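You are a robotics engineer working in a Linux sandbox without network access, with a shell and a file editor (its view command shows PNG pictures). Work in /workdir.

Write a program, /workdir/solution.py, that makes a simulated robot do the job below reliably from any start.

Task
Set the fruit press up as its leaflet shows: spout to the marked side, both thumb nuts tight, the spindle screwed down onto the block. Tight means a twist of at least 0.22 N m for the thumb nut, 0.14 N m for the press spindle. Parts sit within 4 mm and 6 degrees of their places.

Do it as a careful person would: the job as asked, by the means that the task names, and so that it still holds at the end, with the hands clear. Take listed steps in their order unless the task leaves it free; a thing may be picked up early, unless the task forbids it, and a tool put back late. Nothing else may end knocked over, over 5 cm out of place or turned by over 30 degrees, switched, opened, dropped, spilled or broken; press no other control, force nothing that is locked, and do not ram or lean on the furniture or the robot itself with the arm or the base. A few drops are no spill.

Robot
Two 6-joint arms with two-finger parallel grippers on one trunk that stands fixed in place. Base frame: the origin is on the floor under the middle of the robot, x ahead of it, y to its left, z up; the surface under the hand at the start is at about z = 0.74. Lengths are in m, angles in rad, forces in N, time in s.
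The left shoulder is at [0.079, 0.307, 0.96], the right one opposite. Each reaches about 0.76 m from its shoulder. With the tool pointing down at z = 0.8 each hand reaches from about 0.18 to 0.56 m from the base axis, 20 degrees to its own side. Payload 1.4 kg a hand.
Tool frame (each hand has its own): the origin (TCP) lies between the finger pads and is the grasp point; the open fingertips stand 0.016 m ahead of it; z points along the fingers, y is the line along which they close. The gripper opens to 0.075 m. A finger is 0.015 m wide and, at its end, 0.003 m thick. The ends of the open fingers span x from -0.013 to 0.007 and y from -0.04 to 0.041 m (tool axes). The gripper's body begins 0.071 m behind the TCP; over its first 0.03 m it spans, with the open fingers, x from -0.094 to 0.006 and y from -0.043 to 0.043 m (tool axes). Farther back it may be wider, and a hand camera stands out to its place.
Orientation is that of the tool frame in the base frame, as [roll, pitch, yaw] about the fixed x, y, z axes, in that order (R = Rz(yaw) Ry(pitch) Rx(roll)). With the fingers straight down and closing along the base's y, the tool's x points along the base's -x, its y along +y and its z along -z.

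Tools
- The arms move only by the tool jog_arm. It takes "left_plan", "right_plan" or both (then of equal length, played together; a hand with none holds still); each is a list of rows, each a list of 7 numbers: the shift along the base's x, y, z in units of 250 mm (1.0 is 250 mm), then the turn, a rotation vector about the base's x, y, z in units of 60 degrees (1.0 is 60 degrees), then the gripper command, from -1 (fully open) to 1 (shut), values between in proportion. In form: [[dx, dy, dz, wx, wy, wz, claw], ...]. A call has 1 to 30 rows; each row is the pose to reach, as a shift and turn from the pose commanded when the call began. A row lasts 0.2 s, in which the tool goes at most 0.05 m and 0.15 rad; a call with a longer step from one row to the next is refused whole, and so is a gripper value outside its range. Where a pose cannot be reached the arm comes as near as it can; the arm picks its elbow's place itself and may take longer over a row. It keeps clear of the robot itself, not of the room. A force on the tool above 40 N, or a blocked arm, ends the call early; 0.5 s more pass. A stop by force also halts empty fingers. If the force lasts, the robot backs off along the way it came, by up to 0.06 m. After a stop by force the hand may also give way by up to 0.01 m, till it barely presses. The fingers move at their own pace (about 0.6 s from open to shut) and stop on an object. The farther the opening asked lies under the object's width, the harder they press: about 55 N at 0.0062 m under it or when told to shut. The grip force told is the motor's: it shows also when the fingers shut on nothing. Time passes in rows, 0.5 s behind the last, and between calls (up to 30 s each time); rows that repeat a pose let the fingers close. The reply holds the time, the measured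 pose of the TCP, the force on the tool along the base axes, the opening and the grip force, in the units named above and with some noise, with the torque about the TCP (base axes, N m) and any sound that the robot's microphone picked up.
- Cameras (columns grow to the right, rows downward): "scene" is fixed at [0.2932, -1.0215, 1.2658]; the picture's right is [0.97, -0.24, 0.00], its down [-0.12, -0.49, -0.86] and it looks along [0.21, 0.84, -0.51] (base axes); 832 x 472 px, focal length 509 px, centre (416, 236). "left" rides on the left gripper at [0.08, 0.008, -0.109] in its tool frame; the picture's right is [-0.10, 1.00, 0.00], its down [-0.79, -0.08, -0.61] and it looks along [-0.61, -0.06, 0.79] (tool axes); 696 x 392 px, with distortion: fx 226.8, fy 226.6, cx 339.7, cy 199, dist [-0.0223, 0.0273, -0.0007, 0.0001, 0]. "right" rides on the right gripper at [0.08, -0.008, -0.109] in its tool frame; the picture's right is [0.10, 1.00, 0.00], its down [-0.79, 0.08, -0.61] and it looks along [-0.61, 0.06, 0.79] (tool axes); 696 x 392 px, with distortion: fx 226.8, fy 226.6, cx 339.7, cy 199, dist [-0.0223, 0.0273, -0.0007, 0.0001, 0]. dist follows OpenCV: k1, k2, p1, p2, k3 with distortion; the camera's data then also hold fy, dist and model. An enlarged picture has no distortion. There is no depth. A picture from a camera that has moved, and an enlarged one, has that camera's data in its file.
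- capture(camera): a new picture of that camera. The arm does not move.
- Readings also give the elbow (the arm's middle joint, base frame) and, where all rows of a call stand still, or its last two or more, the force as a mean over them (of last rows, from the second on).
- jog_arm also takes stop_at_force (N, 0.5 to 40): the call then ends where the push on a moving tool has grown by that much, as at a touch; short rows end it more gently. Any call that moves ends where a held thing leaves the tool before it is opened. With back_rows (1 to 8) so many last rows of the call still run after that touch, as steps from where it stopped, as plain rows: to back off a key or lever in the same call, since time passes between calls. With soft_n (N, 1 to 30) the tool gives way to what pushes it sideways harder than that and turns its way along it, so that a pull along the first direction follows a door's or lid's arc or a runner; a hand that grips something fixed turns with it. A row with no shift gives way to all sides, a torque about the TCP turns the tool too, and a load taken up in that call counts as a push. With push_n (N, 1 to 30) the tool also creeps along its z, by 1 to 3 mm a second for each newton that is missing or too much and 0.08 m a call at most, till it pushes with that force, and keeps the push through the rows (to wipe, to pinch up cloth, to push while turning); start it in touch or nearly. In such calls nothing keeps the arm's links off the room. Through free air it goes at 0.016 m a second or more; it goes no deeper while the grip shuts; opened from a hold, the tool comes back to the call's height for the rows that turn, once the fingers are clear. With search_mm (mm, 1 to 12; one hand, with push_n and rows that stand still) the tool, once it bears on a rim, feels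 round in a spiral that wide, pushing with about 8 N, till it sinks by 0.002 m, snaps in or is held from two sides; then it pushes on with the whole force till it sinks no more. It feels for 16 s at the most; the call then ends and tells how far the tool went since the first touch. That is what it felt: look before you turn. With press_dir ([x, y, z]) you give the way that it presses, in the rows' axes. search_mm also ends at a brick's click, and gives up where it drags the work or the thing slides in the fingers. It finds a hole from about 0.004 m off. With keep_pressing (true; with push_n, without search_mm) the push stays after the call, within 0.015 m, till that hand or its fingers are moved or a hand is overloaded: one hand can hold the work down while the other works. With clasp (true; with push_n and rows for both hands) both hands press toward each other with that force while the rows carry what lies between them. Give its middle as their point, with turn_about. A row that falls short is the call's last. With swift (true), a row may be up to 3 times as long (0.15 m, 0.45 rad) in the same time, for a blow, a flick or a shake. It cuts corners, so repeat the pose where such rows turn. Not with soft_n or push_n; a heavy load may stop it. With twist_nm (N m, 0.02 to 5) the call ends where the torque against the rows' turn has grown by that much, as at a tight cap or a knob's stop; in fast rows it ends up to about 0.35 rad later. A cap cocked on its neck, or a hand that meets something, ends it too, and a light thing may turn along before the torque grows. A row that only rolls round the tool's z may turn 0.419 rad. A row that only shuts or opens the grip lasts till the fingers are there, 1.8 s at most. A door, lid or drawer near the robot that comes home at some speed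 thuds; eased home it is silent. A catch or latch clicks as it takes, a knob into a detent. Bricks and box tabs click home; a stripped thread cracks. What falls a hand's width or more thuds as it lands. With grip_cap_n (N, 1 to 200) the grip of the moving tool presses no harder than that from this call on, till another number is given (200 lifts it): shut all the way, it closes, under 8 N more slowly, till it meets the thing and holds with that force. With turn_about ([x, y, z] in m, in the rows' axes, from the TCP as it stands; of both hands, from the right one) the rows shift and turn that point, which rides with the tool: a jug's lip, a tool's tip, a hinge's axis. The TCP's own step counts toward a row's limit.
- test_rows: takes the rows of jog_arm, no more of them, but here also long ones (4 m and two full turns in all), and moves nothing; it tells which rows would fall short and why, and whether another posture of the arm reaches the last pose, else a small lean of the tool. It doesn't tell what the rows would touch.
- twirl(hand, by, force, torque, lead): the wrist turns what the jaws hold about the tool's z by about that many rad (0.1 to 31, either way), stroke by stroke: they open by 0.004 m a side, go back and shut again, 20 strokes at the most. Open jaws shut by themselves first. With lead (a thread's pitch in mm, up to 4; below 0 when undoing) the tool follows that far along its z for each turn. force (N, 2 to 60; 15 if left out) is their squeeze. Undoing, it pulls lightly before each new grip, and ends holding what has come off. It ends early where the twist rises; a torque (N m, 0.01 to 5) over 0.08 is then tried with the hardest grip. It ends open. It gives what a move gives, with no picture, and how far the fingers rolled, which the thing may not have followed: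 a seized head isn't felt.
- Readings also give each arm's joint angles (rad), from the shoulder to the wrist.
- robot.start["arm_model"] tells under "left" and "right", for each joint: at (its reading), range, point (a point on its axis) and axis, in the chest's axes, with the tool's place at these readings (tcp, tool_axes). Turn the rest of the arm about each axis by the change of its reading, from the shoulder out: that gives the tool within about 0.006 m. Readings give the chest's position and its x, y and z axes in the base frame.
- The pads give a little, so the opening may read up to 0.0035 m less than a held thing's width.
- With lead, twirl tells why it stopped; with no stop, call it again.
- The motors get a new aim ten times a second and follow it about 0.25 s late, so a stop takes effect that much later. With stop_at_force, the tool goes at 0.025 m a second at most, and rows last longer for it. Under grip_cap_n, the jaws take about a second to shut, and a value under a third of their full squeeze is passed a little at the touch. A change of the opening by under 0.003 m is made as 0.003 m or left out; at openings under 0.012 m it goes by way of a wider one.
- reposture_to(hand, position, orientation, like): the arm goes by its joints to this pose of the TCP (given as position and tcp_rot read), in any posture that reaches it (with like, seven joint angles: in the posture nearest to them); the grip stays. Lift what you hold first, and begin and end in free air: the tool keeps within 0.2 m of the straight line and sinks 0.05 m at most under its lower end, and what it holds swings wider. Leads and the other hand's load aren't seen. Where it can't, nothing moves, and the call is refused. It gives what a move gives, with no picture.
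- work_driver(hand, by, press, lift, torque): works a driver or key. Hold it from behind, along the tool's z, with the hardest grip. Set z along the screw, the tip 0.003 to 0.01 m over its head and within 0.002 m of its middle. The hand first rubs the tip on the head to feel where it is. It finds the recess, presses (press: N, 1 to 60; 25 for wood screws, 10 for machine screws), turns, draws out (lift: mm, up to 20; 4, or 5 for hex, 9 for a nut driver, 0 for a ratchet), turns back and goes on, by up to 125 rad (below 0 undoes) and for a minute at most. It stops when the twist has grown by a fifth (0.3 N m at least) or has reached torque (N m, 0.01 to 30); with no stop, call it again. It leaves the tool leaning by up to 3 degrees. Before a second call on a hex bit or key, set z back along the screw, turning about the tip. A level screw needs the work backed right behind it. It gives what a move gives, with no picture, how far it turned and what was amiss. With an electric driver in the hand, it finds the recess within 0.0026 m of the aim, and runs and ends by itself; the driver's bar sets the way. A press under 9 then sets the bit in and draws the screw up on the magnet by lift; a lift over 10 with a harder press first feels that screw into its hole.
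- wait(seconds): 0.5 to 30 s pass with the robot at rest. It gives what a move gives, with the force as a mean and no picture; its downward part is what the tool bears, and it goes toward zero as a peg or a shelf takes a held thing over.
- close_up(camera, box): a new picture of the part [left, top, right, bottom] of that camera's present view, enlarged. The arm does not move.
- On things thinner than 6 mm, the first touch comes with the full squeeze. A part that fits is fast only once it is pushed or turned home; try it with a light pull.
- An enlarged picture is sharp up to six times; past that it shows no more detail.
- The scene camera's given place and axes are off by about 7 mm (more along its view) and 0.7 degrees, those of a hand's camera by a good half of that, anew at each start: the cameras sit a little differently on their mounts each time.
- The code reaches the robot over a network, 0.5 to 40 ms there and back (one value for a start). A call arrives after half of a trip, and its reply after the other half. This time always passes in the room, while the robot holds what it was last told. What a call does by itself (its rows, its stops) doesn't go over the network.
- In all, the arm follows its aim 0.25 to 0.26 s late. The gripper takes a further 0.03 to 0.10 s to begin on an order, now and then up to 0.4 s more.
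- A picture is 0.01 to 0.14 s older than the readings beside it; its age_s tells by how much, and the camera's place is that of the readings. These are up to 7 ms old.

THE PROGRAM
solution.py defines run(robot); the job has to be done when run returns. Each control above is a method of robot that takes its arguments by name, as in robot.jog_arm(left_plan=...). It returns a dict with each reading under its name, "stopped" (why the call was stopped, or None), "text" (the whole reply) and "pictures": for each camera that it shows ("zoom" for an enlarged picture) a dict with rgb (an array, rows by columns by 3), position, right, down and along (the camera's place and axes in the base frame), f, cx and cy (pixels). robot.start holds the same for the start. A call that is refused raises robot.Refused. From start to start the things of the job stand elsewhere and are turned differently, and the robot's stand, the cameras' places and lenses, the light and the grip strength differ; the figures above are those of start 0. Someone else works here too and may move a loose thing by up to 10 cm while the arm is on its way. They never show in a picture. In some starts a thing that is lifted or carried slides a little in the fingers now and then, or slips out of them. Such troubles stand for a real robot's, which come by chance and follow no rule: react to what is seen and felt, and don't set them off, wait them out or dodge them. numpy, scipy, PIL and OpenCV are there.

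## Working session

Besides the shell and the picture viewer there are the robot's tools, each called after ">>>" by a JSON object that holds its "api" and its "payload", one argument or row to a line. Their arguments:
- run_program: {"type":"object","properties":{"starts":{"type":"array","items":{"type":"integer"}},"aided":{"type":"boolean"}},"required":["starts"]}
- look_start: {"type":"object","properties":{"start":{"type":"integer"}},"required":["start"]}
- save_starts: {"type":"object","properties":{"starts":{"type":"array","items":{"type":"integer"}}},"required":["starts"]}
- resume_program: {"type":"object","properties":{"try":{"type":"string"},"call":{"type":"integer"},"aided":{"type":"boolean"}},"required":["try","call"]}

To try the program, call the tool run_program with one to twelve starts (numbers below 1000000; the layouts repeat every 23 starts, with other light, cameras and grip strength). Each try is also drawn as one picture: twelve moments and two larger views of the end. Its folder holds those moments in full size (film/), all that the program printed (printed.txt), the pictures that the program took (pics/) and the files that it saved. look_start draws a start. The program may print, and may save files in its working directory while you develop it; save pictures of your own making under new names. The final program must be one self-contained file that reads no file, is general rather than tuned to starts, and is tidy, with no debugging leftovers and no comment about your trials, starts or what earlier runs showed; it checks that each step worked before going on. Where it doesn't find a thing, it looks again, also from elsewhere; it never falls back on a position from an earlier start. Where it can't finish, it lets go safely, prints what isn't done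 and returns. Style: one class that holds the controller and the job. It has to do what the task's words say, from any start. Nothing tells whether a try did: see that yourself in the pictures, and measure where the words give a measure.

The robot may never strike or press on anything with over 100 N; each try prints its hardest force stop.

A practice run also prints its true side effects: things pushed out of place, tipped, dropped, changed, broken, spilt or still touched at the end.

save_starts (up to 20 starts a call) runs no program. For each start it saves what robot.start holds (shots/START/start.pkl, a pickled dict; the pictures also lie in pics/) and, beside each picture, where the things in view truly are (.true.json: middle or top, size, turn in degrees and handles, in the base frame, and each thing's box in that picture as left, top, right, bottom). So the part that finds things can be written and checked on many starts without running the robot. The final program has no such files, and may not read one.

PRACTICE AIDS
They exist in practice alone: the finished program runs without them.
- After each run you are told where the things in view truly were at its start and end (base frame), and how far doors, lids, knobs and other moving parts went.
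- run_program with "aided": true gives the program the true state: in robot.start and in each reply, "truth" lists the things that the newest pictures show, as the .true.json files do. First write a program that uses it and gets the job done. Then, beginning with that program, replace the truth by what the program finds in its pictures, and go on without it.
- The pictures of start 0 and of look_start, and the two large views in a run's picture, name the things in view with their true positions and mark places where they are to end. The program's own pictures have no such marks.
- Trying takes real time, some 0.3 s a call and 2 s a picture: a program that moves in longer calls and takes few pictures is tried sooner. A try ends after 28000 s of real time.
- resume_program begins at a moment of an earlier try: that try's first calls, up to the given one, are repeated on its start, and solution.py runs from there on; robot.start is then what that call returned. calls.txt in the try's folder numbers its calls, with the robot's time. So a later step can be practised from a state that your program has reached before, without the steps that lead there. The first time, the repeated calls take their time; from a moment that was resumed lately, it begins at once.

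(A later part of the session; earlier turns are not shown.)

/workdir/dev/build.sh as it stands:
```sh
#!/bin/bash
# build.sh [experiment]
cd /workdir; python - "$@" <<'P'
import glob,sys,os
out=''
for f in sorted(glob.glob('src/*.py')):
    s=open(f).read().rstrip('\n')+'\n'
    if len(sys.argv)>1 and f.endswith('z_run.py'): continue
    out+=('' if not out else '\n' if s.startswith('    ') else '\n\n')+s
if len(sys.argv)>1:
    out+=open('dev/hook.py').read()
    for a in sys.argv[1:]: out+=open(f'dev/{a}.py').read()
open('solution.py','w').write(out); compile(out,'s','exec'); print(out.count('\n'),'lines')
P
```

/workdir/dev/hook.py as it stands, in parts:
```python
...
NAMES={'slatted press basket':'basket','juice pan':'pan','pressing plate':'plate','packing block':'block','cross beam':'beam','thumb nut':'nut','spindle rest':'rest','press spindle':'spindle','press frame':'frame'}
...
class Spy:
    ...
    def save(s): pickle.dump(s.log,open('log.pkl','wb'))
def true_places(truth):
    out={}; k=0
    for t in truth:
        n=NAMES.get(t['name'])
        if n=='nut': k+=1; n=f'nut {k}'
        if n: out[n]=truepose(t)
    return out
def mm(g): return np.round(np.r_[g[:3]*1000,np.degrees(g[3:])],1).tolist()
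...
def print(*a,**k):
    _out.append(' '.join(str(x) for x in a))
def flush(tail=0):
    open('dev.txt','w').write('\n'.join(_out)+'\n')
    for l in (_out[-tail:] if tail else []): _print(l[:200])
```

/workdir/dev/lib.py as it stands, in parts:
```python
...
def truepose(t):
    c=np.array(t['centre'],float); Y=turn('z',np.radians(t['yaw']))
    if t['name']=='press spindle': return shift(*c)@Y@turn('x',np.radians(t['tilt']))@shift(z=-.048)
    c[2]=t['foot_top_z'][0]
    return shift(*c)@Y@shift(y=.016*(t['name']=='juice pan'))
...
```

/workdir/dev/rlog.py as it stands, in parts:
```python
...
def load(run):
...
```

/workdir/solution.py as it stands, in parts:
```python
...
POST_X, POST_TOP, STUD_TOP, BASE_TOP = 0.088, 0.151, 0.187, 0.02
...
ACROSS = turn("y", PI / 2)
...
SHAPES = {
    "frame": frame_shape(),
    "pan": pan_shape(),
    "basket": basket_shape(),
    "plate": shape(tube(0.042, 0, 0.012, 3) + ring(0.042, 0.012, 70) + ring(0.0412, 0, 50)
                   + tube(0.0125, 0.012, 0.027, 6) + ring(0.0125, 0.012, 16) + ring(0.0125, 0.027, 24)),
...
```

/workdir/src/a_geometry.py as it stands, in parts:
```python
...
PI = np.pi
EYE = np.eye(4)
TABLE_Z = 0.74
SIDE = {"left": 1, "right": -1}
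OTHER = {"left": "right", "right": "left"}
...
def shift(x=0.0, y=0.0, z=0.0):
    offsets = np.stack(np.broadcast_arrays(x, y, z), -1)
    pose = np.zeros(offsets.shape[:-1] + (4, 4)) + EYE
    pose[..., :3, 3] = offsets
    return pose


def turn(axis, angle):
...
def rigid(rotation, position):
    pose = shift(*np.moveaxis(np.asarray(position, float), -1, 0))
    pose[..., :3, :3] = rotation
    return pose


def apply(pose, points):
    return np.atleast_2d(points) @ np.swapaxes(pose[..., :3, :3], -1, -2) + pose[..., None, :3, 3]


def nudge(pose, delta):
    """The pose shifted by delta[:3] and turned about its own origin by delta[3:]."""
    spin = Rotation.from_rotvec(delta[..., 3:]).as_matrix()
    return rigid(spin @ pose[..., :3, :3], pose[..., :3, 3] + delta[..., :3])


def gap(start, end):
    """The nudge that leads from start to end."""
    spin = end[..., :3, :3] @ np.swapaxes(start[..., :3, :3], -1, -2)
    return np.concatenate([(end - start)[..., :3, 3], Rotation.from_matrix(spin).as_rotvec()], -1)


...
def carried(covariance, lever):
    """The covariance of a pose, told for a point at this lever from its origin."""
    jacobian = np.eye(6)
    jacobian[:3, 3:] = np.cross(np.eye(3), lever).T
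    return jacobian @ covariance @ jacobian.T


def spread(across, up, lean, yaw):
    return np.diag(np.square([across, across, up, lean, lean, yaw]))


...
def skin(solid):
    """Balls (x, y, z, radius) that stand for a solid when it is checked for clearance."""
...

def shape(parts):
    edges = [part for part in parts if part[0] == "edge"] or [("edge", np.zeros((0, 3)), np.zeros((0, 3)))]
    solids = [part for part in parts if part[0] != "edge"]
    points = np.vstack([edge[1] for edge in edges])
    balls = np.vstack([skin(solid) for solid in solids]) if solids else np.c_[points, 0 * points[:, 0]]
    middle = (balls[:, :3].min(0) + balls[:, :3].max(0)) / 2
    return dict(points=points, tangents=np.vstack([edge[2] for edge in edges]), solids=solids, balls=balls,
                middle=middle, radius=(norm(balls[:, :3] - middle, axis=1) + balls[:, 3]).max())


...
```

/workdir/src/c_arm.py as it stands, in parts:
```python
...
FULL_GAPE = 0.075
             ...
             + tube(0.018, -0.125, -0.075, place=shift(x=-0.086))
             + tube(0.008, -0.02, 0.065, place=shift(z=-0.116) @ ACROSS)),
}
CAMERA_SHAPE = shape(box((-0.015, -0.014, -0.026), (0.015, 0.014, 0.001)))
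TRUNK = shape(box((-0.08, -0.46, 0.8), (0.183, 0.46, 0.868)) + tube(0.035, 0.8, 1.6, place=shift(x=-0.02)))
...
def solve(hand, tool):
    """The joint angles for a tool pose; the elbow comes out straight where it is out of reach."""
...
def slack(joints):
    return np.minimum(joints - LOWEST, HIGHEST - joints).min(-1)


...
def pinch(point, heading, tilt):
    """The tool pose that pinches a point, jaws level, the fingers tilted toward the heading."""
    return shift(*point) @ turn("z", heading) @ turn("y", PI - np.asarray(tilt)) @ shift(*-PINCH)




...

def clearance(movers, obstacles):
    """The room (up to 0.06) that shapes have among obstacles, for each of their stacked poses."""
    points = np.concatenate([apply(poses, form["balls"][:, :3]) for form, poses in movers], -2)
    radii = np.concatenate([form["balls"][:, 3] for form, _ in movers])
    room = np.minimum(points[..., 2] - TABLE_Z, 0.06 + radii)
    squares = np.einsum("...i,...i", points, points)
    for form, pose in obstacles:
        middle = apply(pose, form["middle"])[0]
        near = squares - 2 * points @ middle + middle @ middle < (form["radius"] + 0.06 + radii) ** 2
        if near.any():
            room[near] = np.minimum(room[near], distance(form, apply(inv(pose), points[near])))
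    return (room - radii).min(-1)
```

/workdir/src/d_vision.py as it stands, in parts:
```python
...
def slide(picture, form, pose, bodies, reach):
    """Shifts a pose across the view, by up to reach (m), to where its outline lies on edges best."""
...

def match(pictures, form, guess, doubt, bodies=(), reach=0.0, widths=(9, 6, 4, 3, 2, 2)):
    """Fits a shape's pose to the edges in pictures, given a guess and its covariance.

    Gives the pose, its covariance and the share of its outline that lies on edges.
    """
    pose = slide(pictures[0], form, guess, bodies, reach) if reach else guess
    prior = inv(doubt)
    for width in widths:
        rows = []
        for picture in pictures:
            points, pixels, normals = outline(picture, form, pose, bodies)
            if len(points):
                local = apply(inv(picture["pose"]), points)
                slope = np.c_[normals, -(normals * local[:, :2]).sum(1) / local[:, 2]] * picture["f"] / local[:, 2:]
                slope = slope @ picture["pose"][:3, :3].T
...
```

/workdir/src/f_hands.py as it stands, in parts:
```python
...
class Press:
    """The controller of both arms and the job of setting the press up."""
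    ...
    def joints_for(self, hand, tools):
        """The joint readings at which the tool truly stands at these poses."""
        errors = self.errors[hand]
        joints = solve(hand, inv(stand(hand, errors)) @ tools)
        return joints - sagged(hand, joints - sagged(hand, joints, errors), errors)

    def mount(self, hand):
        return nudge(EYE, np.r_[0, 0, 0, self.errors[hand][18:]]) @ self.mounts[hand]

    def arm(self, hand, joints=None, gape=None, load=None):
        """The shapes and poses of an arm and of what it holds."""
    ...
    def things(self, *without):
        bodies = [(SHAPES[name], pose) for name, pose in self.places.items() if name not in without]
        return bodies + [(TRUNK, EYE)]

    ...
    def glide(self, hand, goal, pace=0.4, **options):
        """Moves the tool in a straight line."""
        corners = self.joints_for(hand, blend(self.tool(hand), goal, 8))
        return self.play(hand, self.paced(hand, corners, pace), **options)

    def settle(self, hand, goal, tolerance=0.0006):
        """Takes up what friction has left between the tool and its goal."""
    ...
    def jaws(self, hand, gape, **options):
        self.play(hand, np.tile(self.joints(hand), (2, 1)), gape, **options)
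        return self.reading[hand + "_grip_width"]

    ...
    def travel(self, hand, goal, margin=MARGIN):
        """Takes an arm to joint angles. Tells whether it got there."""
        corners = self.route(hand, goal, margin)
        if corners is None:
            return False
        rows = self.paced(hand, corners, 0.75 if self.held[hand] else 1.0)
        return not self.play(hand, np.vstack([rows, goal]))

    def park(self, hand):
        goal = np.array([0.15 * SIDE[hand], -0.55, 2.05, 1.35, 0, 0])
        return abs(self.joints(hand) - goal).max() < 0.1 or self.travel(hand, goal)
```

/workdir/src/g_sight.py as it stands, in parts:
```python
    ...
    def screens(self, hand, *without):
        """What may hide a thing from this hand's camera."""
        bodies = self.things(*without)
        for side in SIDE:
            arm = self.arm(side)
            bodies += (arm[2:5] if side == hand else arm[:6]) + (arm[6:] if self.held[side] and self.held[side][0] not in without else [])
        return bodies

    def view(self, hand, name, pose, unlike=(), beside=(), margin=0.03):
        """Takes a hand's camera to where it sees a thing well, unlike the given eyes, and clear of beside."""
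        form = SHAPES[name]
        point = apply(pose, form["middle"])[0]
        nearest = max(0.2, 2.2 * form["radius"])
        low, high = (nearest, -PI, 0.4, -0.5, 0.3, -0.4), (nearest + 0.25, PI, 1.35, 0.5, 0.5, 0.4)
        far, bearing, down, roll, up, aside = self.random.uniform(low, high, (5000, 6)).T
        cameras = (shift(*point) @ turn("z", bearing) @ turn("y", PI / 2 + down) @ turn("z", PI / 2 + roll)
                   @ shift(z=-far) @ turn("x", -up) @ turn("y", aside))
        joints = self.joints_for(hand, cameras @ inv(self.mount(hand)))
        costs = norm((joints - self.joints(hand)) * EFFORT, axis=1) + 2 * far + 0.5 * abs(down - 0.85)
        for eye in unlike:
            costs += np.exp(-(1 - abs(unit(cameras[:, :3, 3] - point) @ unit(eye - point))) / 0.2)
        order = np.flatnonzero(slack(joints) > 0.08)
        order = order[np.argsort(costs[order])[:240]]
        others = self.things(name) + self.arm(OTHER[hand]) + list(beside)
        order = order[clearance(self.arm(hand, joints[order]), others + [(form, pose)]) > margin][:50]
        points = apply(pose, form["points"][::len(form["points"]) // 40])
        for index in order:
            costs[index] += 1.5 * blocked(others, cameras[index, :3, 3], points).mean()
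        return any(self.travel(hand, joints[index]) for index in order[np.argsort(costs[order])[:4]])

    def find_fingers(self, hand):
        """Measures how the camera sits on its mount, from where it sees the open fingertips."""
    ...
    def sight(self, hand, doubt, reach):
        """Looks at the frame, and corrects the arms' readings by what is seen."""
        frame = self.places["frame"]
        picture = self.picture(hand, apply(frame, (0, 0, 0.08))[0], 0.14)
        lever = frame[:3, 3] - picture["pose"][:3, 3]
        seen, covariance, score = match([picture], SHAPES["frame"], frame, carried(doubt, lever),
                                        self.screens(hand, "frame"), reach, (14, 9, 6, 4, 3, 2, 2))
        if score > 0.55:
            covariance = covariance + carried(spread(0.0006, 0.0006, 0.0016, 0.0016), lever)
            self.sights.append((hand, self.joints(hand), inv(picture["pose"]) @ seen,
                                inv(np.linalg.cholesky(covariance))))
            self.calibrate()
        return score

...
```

```bash
cd /workdir; cat > src/e_grips.py <<'E'
# How the parts are gripped and where they go.

TILTS = np.radians([-15, 0, 10, 20, 30, 40, 50])
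ANY_WAY = turn("z", np.arange(24) * PI / 12)
EITHER_WAY = turn("z", np.array([0, PI]))
ONE_WAY = EYE[None]
RUN_UP, LIFT = 0.05, 0.035


def wall_grips(radius, z, bearings):
    return np.vstack([turn("z", bearing) @ pinch((radius, 0, z), side * PI / 2, TILTS)
                      for bearing in np.radians(bearings) for side in (-1, 1)])


def handling(grips, width, turns, on, at, depth):
    """The grips in the part's axes, the width between the jaws, the turns that leave it alike, the part that it sits on, where on it, and how deep the two engage."""
    return dict(grips=grips, width=width, gape=min(width + 0.022, FULL_GAPE), turns=turns, on=on, at=at, depth=depth)


PARTS = {
    "pan": handling(wall_grips(0.0645, 0.0145, range(-60, 241, 15)), 0.003, ONE_WAY, "frame", shift(z=BASE_TOP), 0.012),
    "basket": handling(wall_grips(0.0476, 0.076, [0]), 0.007, ANY_WAY, "pan", shift(z=0.004), 0.006),
    "plate": handling(pinch((0, 0, 0.0235), 0, TILTS), 0.025, ANY_WAY, "basket", shift(z=0.062), 0.023),
    "block": handling(pinch((0, 0, 0.02), 0, TILTS), 0.048, ANY_WAY, "plate", shift(z=0.012), 0.016),
    "beam": handling(pinch((0, 0, 0.012), 0, TILTS), 0.036, EITHER_WAY, "frame", shift(z=POST_TOP), STUD_TOP - POST_TOP),
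    "nut 1": handling(pinch((0, 0, 0.0155), 0, TILTS), 0.033, ANY_WAY, "frame", shift(-POST_X, 0, STUD_TOP - 0.008), 0.008),
    "nut 2": handling(pinch((0, 0, 0.0155), 0, TILTS), 0.033, ANY_WAY, "frame", shift(POST_X, 0, STUD_TOP - 0.008), 0.008),
    "spindle": handling(pinch((0, 0, 0.047), PI / 2, np.radians([65, 75, 85, 95, 105, -75, -90, -105])) @ shift(z=-0.003),
                        0.012, EITHER_WAY, "beam", shift(z=-0.008), 0.03),
}
E
python - <<'E'
s=open('src/a_geometry.py').read()
s=s.replace('def shape(parts):','def shape(parts, pad=0.0):').replace('''    balls = np.vstack([skin(solid) for solid in solids]) if solids''','''    balls = np.vstack([skin(solid) for solid in solids]) + [0, 0, 0, pad] if solids''')
open('src/a_geometry.py','w').write(s)
s=open('src/c_arm.py').read()
s=s.replace("place=shift(z=-0.116) @ ACROSS)),","place=shift(z=-0.116) @ ACROSS), pad=0.004),").replace("(0.015, 0.014, 0.001)))","(0.015, 0.014, 0.001)), pad=0.004)")
s=s.replace("def clearance(movers, obstacles):","def clearance(movers, obstacles, floor=TABLE_Z):").replace("points[..., 2] - TABLE_Z","points[..., 2] - floor")
open('src/c_arm.py','w').write(s)
s=open('src/d_vision.py').read()
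s=s.replace('''def match(pictures, form, guess, doubt, bodies=(), reach=0.0, widths=(9, 6, 4, 3, 2, 2)):''','''def match(pictures, form, guess, doubt, bodies=(), reach=0.0, widths=(9, 6, 4, 3, 2, 2), start=None):''')
s=s.replace('''    pose = slide(pictures[0], form, guess, bodies, reach) if reach else guess
''','''    pose = guess if start is None else start
    pose = slide(pictures[0], form, pose, bodies, reach) if reach else pose
''')
s+='''

def seek(picture, form, guess, doubt, bodies, reach, tries=8, enough=0.66):
    """Matches a shape from its guessed pose and, unless that fits well, from poses around it."""
    best = match([picture], form, guess, doubt, bodies, reach)
    for offset in np.random.default_rng(0).multivariate_normal(np.zeros(6), doubt, tries):
        if best[2] < enough:
            fit = match([picture], form, guess, doubt, bodies, reach, (14, 9, 6, 4, 3, 2, 2), nudge(guess, offset))
            best = max(best, fit, key=lambda each: each[2])
    return best
'''
open('src/d_vision.py','w').write(s)
s=open('src/g_sight.py').read()
old=s[s.index('        seen, covariance, score = match([picture], SHAPES["frame"]'):s.index('        if score > 0.55:')]
s=s.replace(old,'''        seen, covariance, score = seek(picture, SHAPES["frame"], frame, carried(doubt, lever),
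                                       self.screens(hand, "frame"), reach, 16)
''')
s+='''
    def learn_arm(self, hand):
        """Views the frame from several sides, so that the arm's errors become known."""
        eyes, count = [], 0
        for _ in range(9):
            self.view(hand, "frame", self.places["frame"], eyes, margin=0.04 if count else 0.055)
            eyes.append((self.tool(hand) @ self.mount(hand))[:3, 3])
            doubt = spread(0.005, 0.005, 0.015, 0.015) if count else spread(0.012, 0.012, 0.04, 0.05)
            count += self.sight(hand, doubt, 0.025 if count else 0.07) > 0.55
            if count == 5:
                return self.park(hand)
        raise RuntimeError("the press frame can't be made out")

    def close_look(self, hand, name, pose, slop=0.012):
        form = SHAPES[name]
        return self.picture(hand, apply(pose, form["middle"])[0], form["radius"] + slop)

    def look(self, hand, name, reach=0.015):
        """Finds a standing part near its known place. Tells whether it is there."""
        guess = self.places[name]
        doubt = spread(0.6 * reach, 0.002, 0.08 if name == "spindle" else 0.006, 0.3 if "nut" in name else 0.08)
        pose, _, score = seek(self.close_look(hand, name, guess, reach), SHAPES[name], guess, doubt,
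                              self.screens(hand, name), reach)
        self.note("look", hand, name, guess, pose, score)
        if score > 0.5:
            self.places[name] = pose
        return score > 0.5

    def bearing(self, hand):
        """The move that takes a camera from its reckoned place to where the frame shows it to be, with its covariance."""
        frame = self.places["frame"]
        picture = self.picture(hand, apply(frame, (0, 0, 0.095))[0], 0.135)
        doubt = carried(spread(0.003, 0.003, 0.006, 0.006), frame[:3, 3] - picture["pose"][:3, 3])
        seen, covariance, score = seek(picture, SHAPES["frame"], frame, doubt, self.screens(hand, "frame"), 0.008, 3, 0.6)
        self.note("bearing", hand, "frame", frame, seen, score)
        return (frame @ inv(seen), covariance) if score > 0.45 else (EYE, doubt)

    def gauge(self, name, guess, hands, doubt):
        """Measures a part's pose against the frame, with the cameras of these hands. None if it isn't seen."""
        information, pull, scores = inv(doubt), np.zeros(6), []
        for hand in hands:
            fix, blur = self.bearing(hand)
            picture = self.close_look(hand, name, inv(fix) @ guess)
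            picture["pose"] = fix @ picture["pose"]
            pose, covariance, score = seek(picture, SHAPES[name], guess, 2 * doubt, self.screens(hand, name), 0.01, 4, 0.6)
            self.note("gauge", hand, name, guess, pose, score)
            if score > 0.45:
                ray = np.r_[pose[:3, 3] - picture["pose"][:3, 3], 0, 0, 0]
                weight = inv(covariance + carried(blur, pose[:3, 3] - self.places["frame"][:3, 3])
                             + np.outer(ray, ray) * 0.005 ** 2 + spread(0.0001, 0.0001, 0.003, 0.003))
                information, pull = information + weight, pull + weight @ gap(guess, pose)
                scores.append(score)
        return nudge(guess, np.linalg.solve(information, pull)) if scores else None

    def note(self, *items):
        pass
'''
open('src/g_sight.py','w').write(s)
E
cat > src/i_move.py <<'E'
    # Moving parts.

    def stance_costs(self, hand, name, poses, grips, rise):
        """What it costs to stand at each grip of a part in each pose, to back off and to rise from there."""
        tools = poses[:, None] @ grips
        stages = np.array([tools, tools @ shift(z=-RUN_UP / 2), tools @ shift(z=-RUN_UP), shift(z=rise) @ tools])
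        joints = self.joints_for(hand, stages)
        free = slack(joints).min(0)
        costs = np.where((free > 0.03) & (abs(tools[..., 2, 1]) < 0.3), 0.15 / (abs(free) + 0.05), np.inf)
        index = np.nonzero(np.isfinite(costs))
        if len(index[0]):
            bodies = self.arm(hand, joints[(slice(None), *index)], PARTS[name]["gape"])[:6]
            rooms = clearance(bodies, self.things(name), TABLE_Z - 0.003)
            room = np.minimum(rooms.min(0), rooms[2] - 0.006)
            costs[index] += np.where(room > 0.0025, 0.005 / abs(room), np.inf) + 0.3 * (1 + tools[index][:, 2, 2])
        return costs

    def seat_of(self, name):
        """Where a part belongs, upright, as the parts under it stand now."""
        part = PARTS[name]
        below = self.places[part["on"]]
        return rigid(self.places["frame"][:3, :3], (below @ part["at"])[:3, 3])

    def seat_turns(self, name):
        return ANY_WAY if name == "spindle" else PARTS[name]["turns"]

    def best_move(self, name, takes, puts):
        """The cheapest hand, grip, turn at the start and turn at the end, from the costs at both ends."""
        options = []
        for hand in SIDE:
            totals = takes[hand].min(0) + puts[hand].min(0)
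            grip = np.argmin(totals)
            options.append((totals[grip], hand, grip, np.argmin(takes[hand][:, grip]), np.argmin(puts[hand][:, grip])))
        return min(options)

    def free_spots(self, name, count):
        """Poses in which a part could be put down on the table for a new grip."""
        now, frame = self.places[name], self.places["frame"]
        x, y, spin = self.random.uniform((-0.42, -0.24, -PI), (0.42, 0.12, PI), (20 * count, 3)).T
        middle = apply(now, SHAPES[name]["middle"])[0]
        height = 0 if name == "spindle" else now[2, 3] - TABLE_Z
        spots = frame @ shift(x, y, -frame[2, 3] - height) @ turn("z", spin) @ shift(-middle[0], -middle[1]) @ now
        above = np.array([spots, shift(z=0.08) @ spots])
        return spots[clearance([(SHAPES[name], above)], self.things(name), 0).min(0) > 0.03][:count]

    def plan(self, name):
        """The next move of a part: hand, grip, the part's pose now and then, and whether that is its seat."""
        part = PARTS[name]
        grips, starts, seats = part["grips"], self.places[name] @ part["turns"], self.seat_of(name) @ self.seat_turns(name)
        takes = {hand: self.stance_costs(hand, name, starts, grips, LIFT) for hand in SIDE}
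        puts = {hand: self.stance_costs(hand, name, seats, grips, part["depth"] + 0.02) for hand in SIDE}
        cost, hand, grip, first, last = self.best_move(name, takes, puts)
        best = (cost, hand, grips[grip], starts[first], seats[last], True)
        if cost > 4.5:
            for number, spot in enumerate(self.free_spots(name, 150)):
                if number > 30 and best[0] < np.inf:
                    break
                ways = spot @ part["turns"]
                there = {hand: self.stance_costs(hand, name, ways, grips, LIFT) for hand in SIDE}
                cost, hand, grip, first, last = self.best_move(name, takes, there)
                cost += min(self.best_move(name, there, puts)[0], 100) + 0.5
                if cost < best[0]:
                    best = (cost, hand, grips[grip], starts[first], ways[last], False)
        if np.isinf(best[0]):
            raise RuntimeError(f"no hand can reach the {name}")
        self.note("plan", name, best)
        return best[1:]

    def take(self, hand, name, grip, start):
        """Grips a part and lifts it. Tells whether the hand now holds it."""
        part = PARTS[name]
        goal = start @ grip
        self.park(OTHER[hand])
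        self.gape[hand] = part["gape"]
        if not self.travel(hand, self.joints_for(hand, goal @ shift(z=-RUN_UP))):
            return False
        for back in (0.025, 0):
            before = self.places[name]
            if not self.look(hand, name):
                return False
            move = gap(before, self.places[name])
            if len(part["turns"]) > 2:
                goal = shift(*move[:3]) @ goal
            else:
                goal = shift(*self.places[name][:3, 3]) @ turn("z", move[5]) @ shift(*-before[:3, 3]) @ goal
            self.glide(hand, goal @ shift(z=-back), 0.3)
        self.settle(hand, goal)
        width = self.jaws(hand, 0)
        self.held[hand] = (name, inv(self.tool(hand)) @ self.places.pop(name))
        self.glide(hand, shift(z=LIFT) @ goal, 0.25)
        self.note("took", hand, name, width, self.reading[hand + "_grip_width"])
        return self.check_hold(hand)

    def check_hold(self, hand):
        """Looks how a part lies in the fingers. Tells whether it is still there."""
        name, pose = self.held[hand]
        guess = self.tool(hand) @ pose
        seen, _, score = seek(self.close_look(hand, name, guess), SHAPES[name], guess, spread(0.002, 0.002, 0.04, 0.04),
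                              self.screens(hand, name), 0.008)
        self.note("hold", hand, name, guess, seen, score)
        if score > 0.45:
            self.held[hand] = (name, inv(self.tool(hand)) @ seen)
        return score > 0.45

    def tool_for(self, hand, pose):
        """The tool pose that brings the held part to a pose, at whatever turn the hand has it if it is round."""
        return pose @ inv(self.held[hand][1])

    def let_go(self, hand):
        name, pose = self.held[hand]
        tool = self.tool(hand)
        self.places[name], self.held[hand] = tool @ pose, None
        self.jaws(hand, PARTS[name]["gape"])
        self.glide(hand, tool @ shift(z=-RUN_UP), 0.3)

    def put_down(self, hand, spot):
        goal = self.tool_for(hand, spot)
        if not self.travel(hand, self.joints_for(hand, shift(z=LIFT) @ goal)):
            return False
        self.glide(hand, shift(z=-0.001) @ goal, 0.2)
        self.let_go(hand)
        return True

    def measure_load(self, hand, hands):
        name, pose = self.held[hand]
        seen = self.gauge(name, self.tool(hand) @ pose, hands, spread(0.003, 0.003, 0.04, 0.04))
        if seen is not None:
            self.held[hand] = (name, inv(self.tool(hand)) @ seen)
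        return seen

    def insert(self, hand, seat):
        """Lines the held part up over its seat and lowers it in."""
        name, watcher = self.held[hand][0], OTHER[hand]
        depth = PARTS[name]["depth"]
        above = self.joints_for(hand, self.tool_for(hand, shift(z=depth + 0.02) @ seat))
        path = self.arm(hand, above)[:6] + self.arm(hand, self.joints_for(hand, self.tool_for(hand, seat)))[:6]
        eye = (self.tool(hand, above) @ self.mount(hand))[:3, 3]
        if not self.travel(hand, above):
            return False
        hands = [hand, watcher] if self.view(watcher, name, shift(z=depth) @ seat, [eye], path, wide=True) else [hand]
        brink = shift(z=depth + 0.003) @ seat
        for _ in range(6):
            seen = self.measure_load(hand, hands)
            if seen is None:
                return False
            miss = gap(seen, brink)
            self.note("miss", name, miss)
            if norm(miss[:2]) < 0.0005 and abs(miss[2]) < 0.002 and norm(miss[3:5]) < 0.015:
                break
            self.settle(hand, self.tool_for(hand, brink), 0.0003)
        self.glide(hand, self.tool_for(hand, shift(z=-0.004) @ seat), 0.08)
        self.note("miss", name, gap(self.measure_load(hand, hands), seat))
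        self.let_go(hand)
        seen = self.gauge(name, self.places[name], hands, spread(0.003, 0.003, 0.03, 0.04))
        self.note("seated", name, seen, seat)
        self.places[name] = seen
        return True

    def fetch(self, name):
        for _ in range(4):
            hand, grip, start, end, final = self.plan(name)
            part = self.places[name]
            if not self.take(hand, name, grip, start):
                raise RuntimeError("take")
            end = end @ inv(start) @ part
            if final:
                if not self.insert(hand, end):
                    raise RuntimeError("insert")
                return
            self.put_down(hand, end)
            self.look(hand, name)
E
python - <<'E'
s=open('/workdir/src/g_sight.py').read()
s=s.replace("beside=(), margin=0.03):","beside=(), margin=0.03, wide=False):").replace('nearest = max(0.2, 2.2 * form["radius"])','nearest = max(0.3 if wide else 0.2, 2.2 * form["radius"])')
open('/workdir/src/g_sight.py','w').write(s)
E
cat > dev/devp.py <<'E'
class Dev(Press):
    def __init__(s,robot):
        s.spy=Spy(robot); Press.__init__(s,s.spy); s.t0=time.time()
        s.spy.extra=lambda: dict(places=dict(s.places),errors=dict(s.errors),mounts=dict(s.mounts),reading={k:v for k,v in s.reading.items() if k not in('pictures','text','arm_model')},held=dict(s.held))
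    def true(s,name,near):
        c=[truepose(t) for t in s.spy.truth if NAMES.get(t['name'])==name.split()[0]]
        return min(c,key=lambda P:norm(P[:3,3]-near[:3,3])) if c else None
    def vs(s,name,pose):
        T=s.true(name,pose); F=s.true('frame',EYE)
        if F is not None: s.F=F
        if T is None or not hasattr(s,'F'): return ''
        return 'vs true '+str(mm(gap(T,s.F@inv(s.places['frame'])@pose)))
    def note(s,what,*a):
        head=f'[{s.spy.n} {s.spy.t:.0f}s] {what}'
        if what in('look','bearing','gauge','hold'):
            h,n,g,p,sc=a; s.spy.log[-1].update(tag=what,fit=(n,g,p,sc)); print(head,h,n,round(sc,2),mm(gap(g,p)),s.vs(n,p) if what in('gauge','look') else '')
        elif what=='plan':
            n,b=a; T=b[3]@b[2]; U=b[4]@b[2]; print(head,n,b[1],'cost',round(b[0],2),'final' if b[5] else f'stage {b[4][:2,3]}','tilt',round(np.degrees(np.arccos(-T[2,2]))),round(np.degrees(np.arccos(-U[2,2]))),'heading',round(np.degrees(np.arctan2(T[1,1],T[0,1]))-90),round(np.degrees(np.arctan2(U[1,1],U[0,1]))-90))
        elif what=='miss': h=[h for h in SIDE if s.held[h]][0]; print(head,a[0],mm(a[1]),'F',s.reading[h+'_contact_force'],s.vs(a[0],s.tool(h)@s.held[h][1]))
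        elif what=='seated': print(head,a[0],None if a[1] is None else (mm(gap(a[2],a[1])),s.vs(a[0],a[1]),'z',round(a[1][2,3]-.74,4)))
        else: print(head,*[round(x,4) if isinstance(x,float) else x for x in a])
    def seeded(s):
        s.places=true_places(s.spy.truth); F=s.F=s.places['frame']; s.places['leaflet']=F@shift(0.05,0.21,0)
        for h in SIDE:
            s.travel(h,np.array([0,-.5,1.7,1.5,0,0])); print('fingers',s.find_fingers(h)); s.park(h)
        for h in SIDE: s.learn_arm(h)
        print('frame',mm(gap(F,s.places['frame']))); D=s.places['frame']@inv(F)
        s.places={k:v if k=='frame' else D@v for k,v in s.places.items()}
    def done(s,tail=0):
        print('real',round(time.time()-s.t0),'sim',s.spy.t,'calls',s.spy.n,'in calls',round(sum(l['real'] for l in s.spy.log))); s.spy.save(); flush(tail)
E
cat > dev/e5.py <<'E'
def run(robot):
    p=Dev(robot)
    try:
        p.seeded()
        for n in ('pan','basket','plate','block','beam','nut 1','nut 2','spindle'): p.fetch(n)
    except Exception: print(traceback.format_exc())
    finally: p.done()
E
dev/build.sh devp e5; cd dev; cat > t11.py <<'E'
from lib import *
import types
T=json.load(open('truth.json'))
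for st in map(int,sys.argv[1:]):
    start=pickle.load(open(f'../shots/{st}/start.pkl','rb')); P=Press(types.SimpleNamespace(start=start)); P.errors={h:np.zeros(21) for h in SIDE}
    P.places=true_places(T[str(st)]); P.places['leaflet']=P.places['frame']@shift(.05,.23,0); out=[]; t=time.time(); cost=[]
    P.note=lambda w,n,b: cost.append(b[0])
    for n in PARTS:
        if n not in P.places: out.append(n+' missing'); P.places[n]=P.seat_of(n); continue
        o=n+':'
        for k in range(4):
            try: h,g,a,b,final=P.plan(n)
            except RuntimeError as e: o+='FAIL'; P.places[n]=P.seat_of(n); break
            o+=f'{h[0]}{cost[-1]:.1f}/{np.degrees(np.arccos(-(a@g)[2,2])):.0f} '; P.places[n]=b
            if final: break
        out.append(o)
    print(st,' '.join(out),round(time.time()-t))
E
python t11.py 0 1 2 3 4 5 6 7 8 9 > /tmp/a.txt & python t11.py 10 11 12 13 14 15 16 17 18 19 > /tmp/b.txt; wait; cat /tmp/a.txt /tmp/b.txt
```

```text
1145 lines
0 pan:l4.1/0 r2.1/40  basket:r0.8/15  plate:r1.0/30  block:l1.8/50  beam:FAIL nut 1:r1.6/30  nut 2:r1.5/30  spindle:r2.0/0  38
1 pan:l2.0/40  basket:l0.8/50  plate:l1.3/40  block:r1.7/40  beam:FAIL nut 1:r1.7/30  nut 2:r1.6/20  spindle:r2.1/0  8
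2 pan:l2.8/50  basket:r0.7/40  plate:l1.0/30  block:r1.7/30  beam:r1.9/50  nut 1:l1.7/50  nut 2:r1.6/30  spindle:r2.0/0  15
3 pan:l2.9/30  basket:r0.7/40  plate:l1.0/30  block:l1.8/50  beam:r4.5/20 l1.8/50  nut 1:l1.7/50  nut 2:r1.6/30  spindle:r4.8/20 l2.0/0  12
4 pan:l2.0/40  basket:r0.7/40  plate:l1.2/40  block:r1.6/30  beam:FAIL nut 1:r1.6/30  nut 2:r1.5/30  spindle:r1.9/20  13
5 pan:l1.6/10  basket:l2.0/50  plate:l1.5/15  block:l1.6/10  beam:l1.7/30  nut 1:l1.5/20  nut 2:l1.5/30  spindle:l4.7/10 l2.1/20  11
6 pan:r2.0/40  basket:r0.8/15  plate:r1.1/40  block:r1.8/50  beam:r6.4/10 r2.0/15  nut 1:r1.6/30  nut 2:r1.5/30  spindle:FAIL 12
7 pan:l2.8/30  basket:r0.7/40  plate:l1.2/40  block:l1.7/40  beam:r2.1/40  nut 1:r1.7/40  nut 2:r1.5/30  spindle:r1.9/10  5
10 pan:l3.8/40  basket:r0.8/15  plate:l1.4/50  block:r1.6/30  beam:FAIL nut 1:r1.6/30  nut 2:r1.5/30  spindle:FAIL 24
11 pan:l2.0/30  basket:r0.6/40  plate:l1.1/30  block:l1.7/40  beam:l1.9/50  nut 1:r1.8/50  nut 2:r1.6/30  spindle:r2.8/0  5
12 pan:r2.0/10  basket:r0.8/40  plate:r1.0/30  block:r1.6/20  beam:FAIL nut 1:r1.5/30  nut 2:r1.5/30  spindle:FAIL 10
13 pan:l2.1/40  basket:r0.7/40  plate:l1.2/40  block:l1.8/50  beam:FAIL nut 1:r1.7/30  nut 2:r1.6/30  spindle:r2.1/0  10
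14 pan:l2.0/30  basket:r0.8/15  plate:l1.2/40  block:l1.8/50  beam:r2.7/15  nut 1:r1.7/40  nut 2:r1.6/30  spindle:FAIL 15
15 pan:l2.2/30  basket:l0.8/50  plate:r1.2/40  block:l1.8/50  beam:FAIL nut 1:r1.6/30  nut 2:r1.5/30  spindle:r3.5/0  14
16 pan:l2.0/30  basket:r0.7/40  plate:l1.2/30  block:l1.7/30  beam:r1.8/50  nut 1:l1.8/50  nut 2:r1.6/30  spindle:FAIL 9
17 pan:l2.1/40  basket:r0.7/40  plate:l1.3/40  block:l1.8/50  beam:FAIL nut 1:r1.8/50  nut 2:r1.6/30  spindle:r2.0/20  13
18 pan:l2.3/30  basket:r0.7/40  plate:l1.2/40  block:l1.7/40  beam:r1.9/40  nut 1:r1.7/40  nut 2:r1.6/30  spindle:r4.5/10 r1.9/20  9
19 pan:l1.9/30  basket:r0.8/50  plate:l1.1/30  block:l1.7/40  beam:r102.9/30 l102.1/0 l102.1/0 l102.1/0  nut 1:l1.6/50  nut 2:r1.5/40  spindle:r102.3/0 r102.3/0 r102.3/0 r102.3/0  8Traceback (most recent call last):
  File "/workdir/dev/t11.py", line 6, in <module>
    P.places=true_places(T[str(st)]); P.places['leaflet']=P.places['frame']@shift(.05,.23,0); out=[]; t=time.time(); cost=[]
                                                          ~~~~~~~~^^^^^^^^^
KeyError: 'frame'
```

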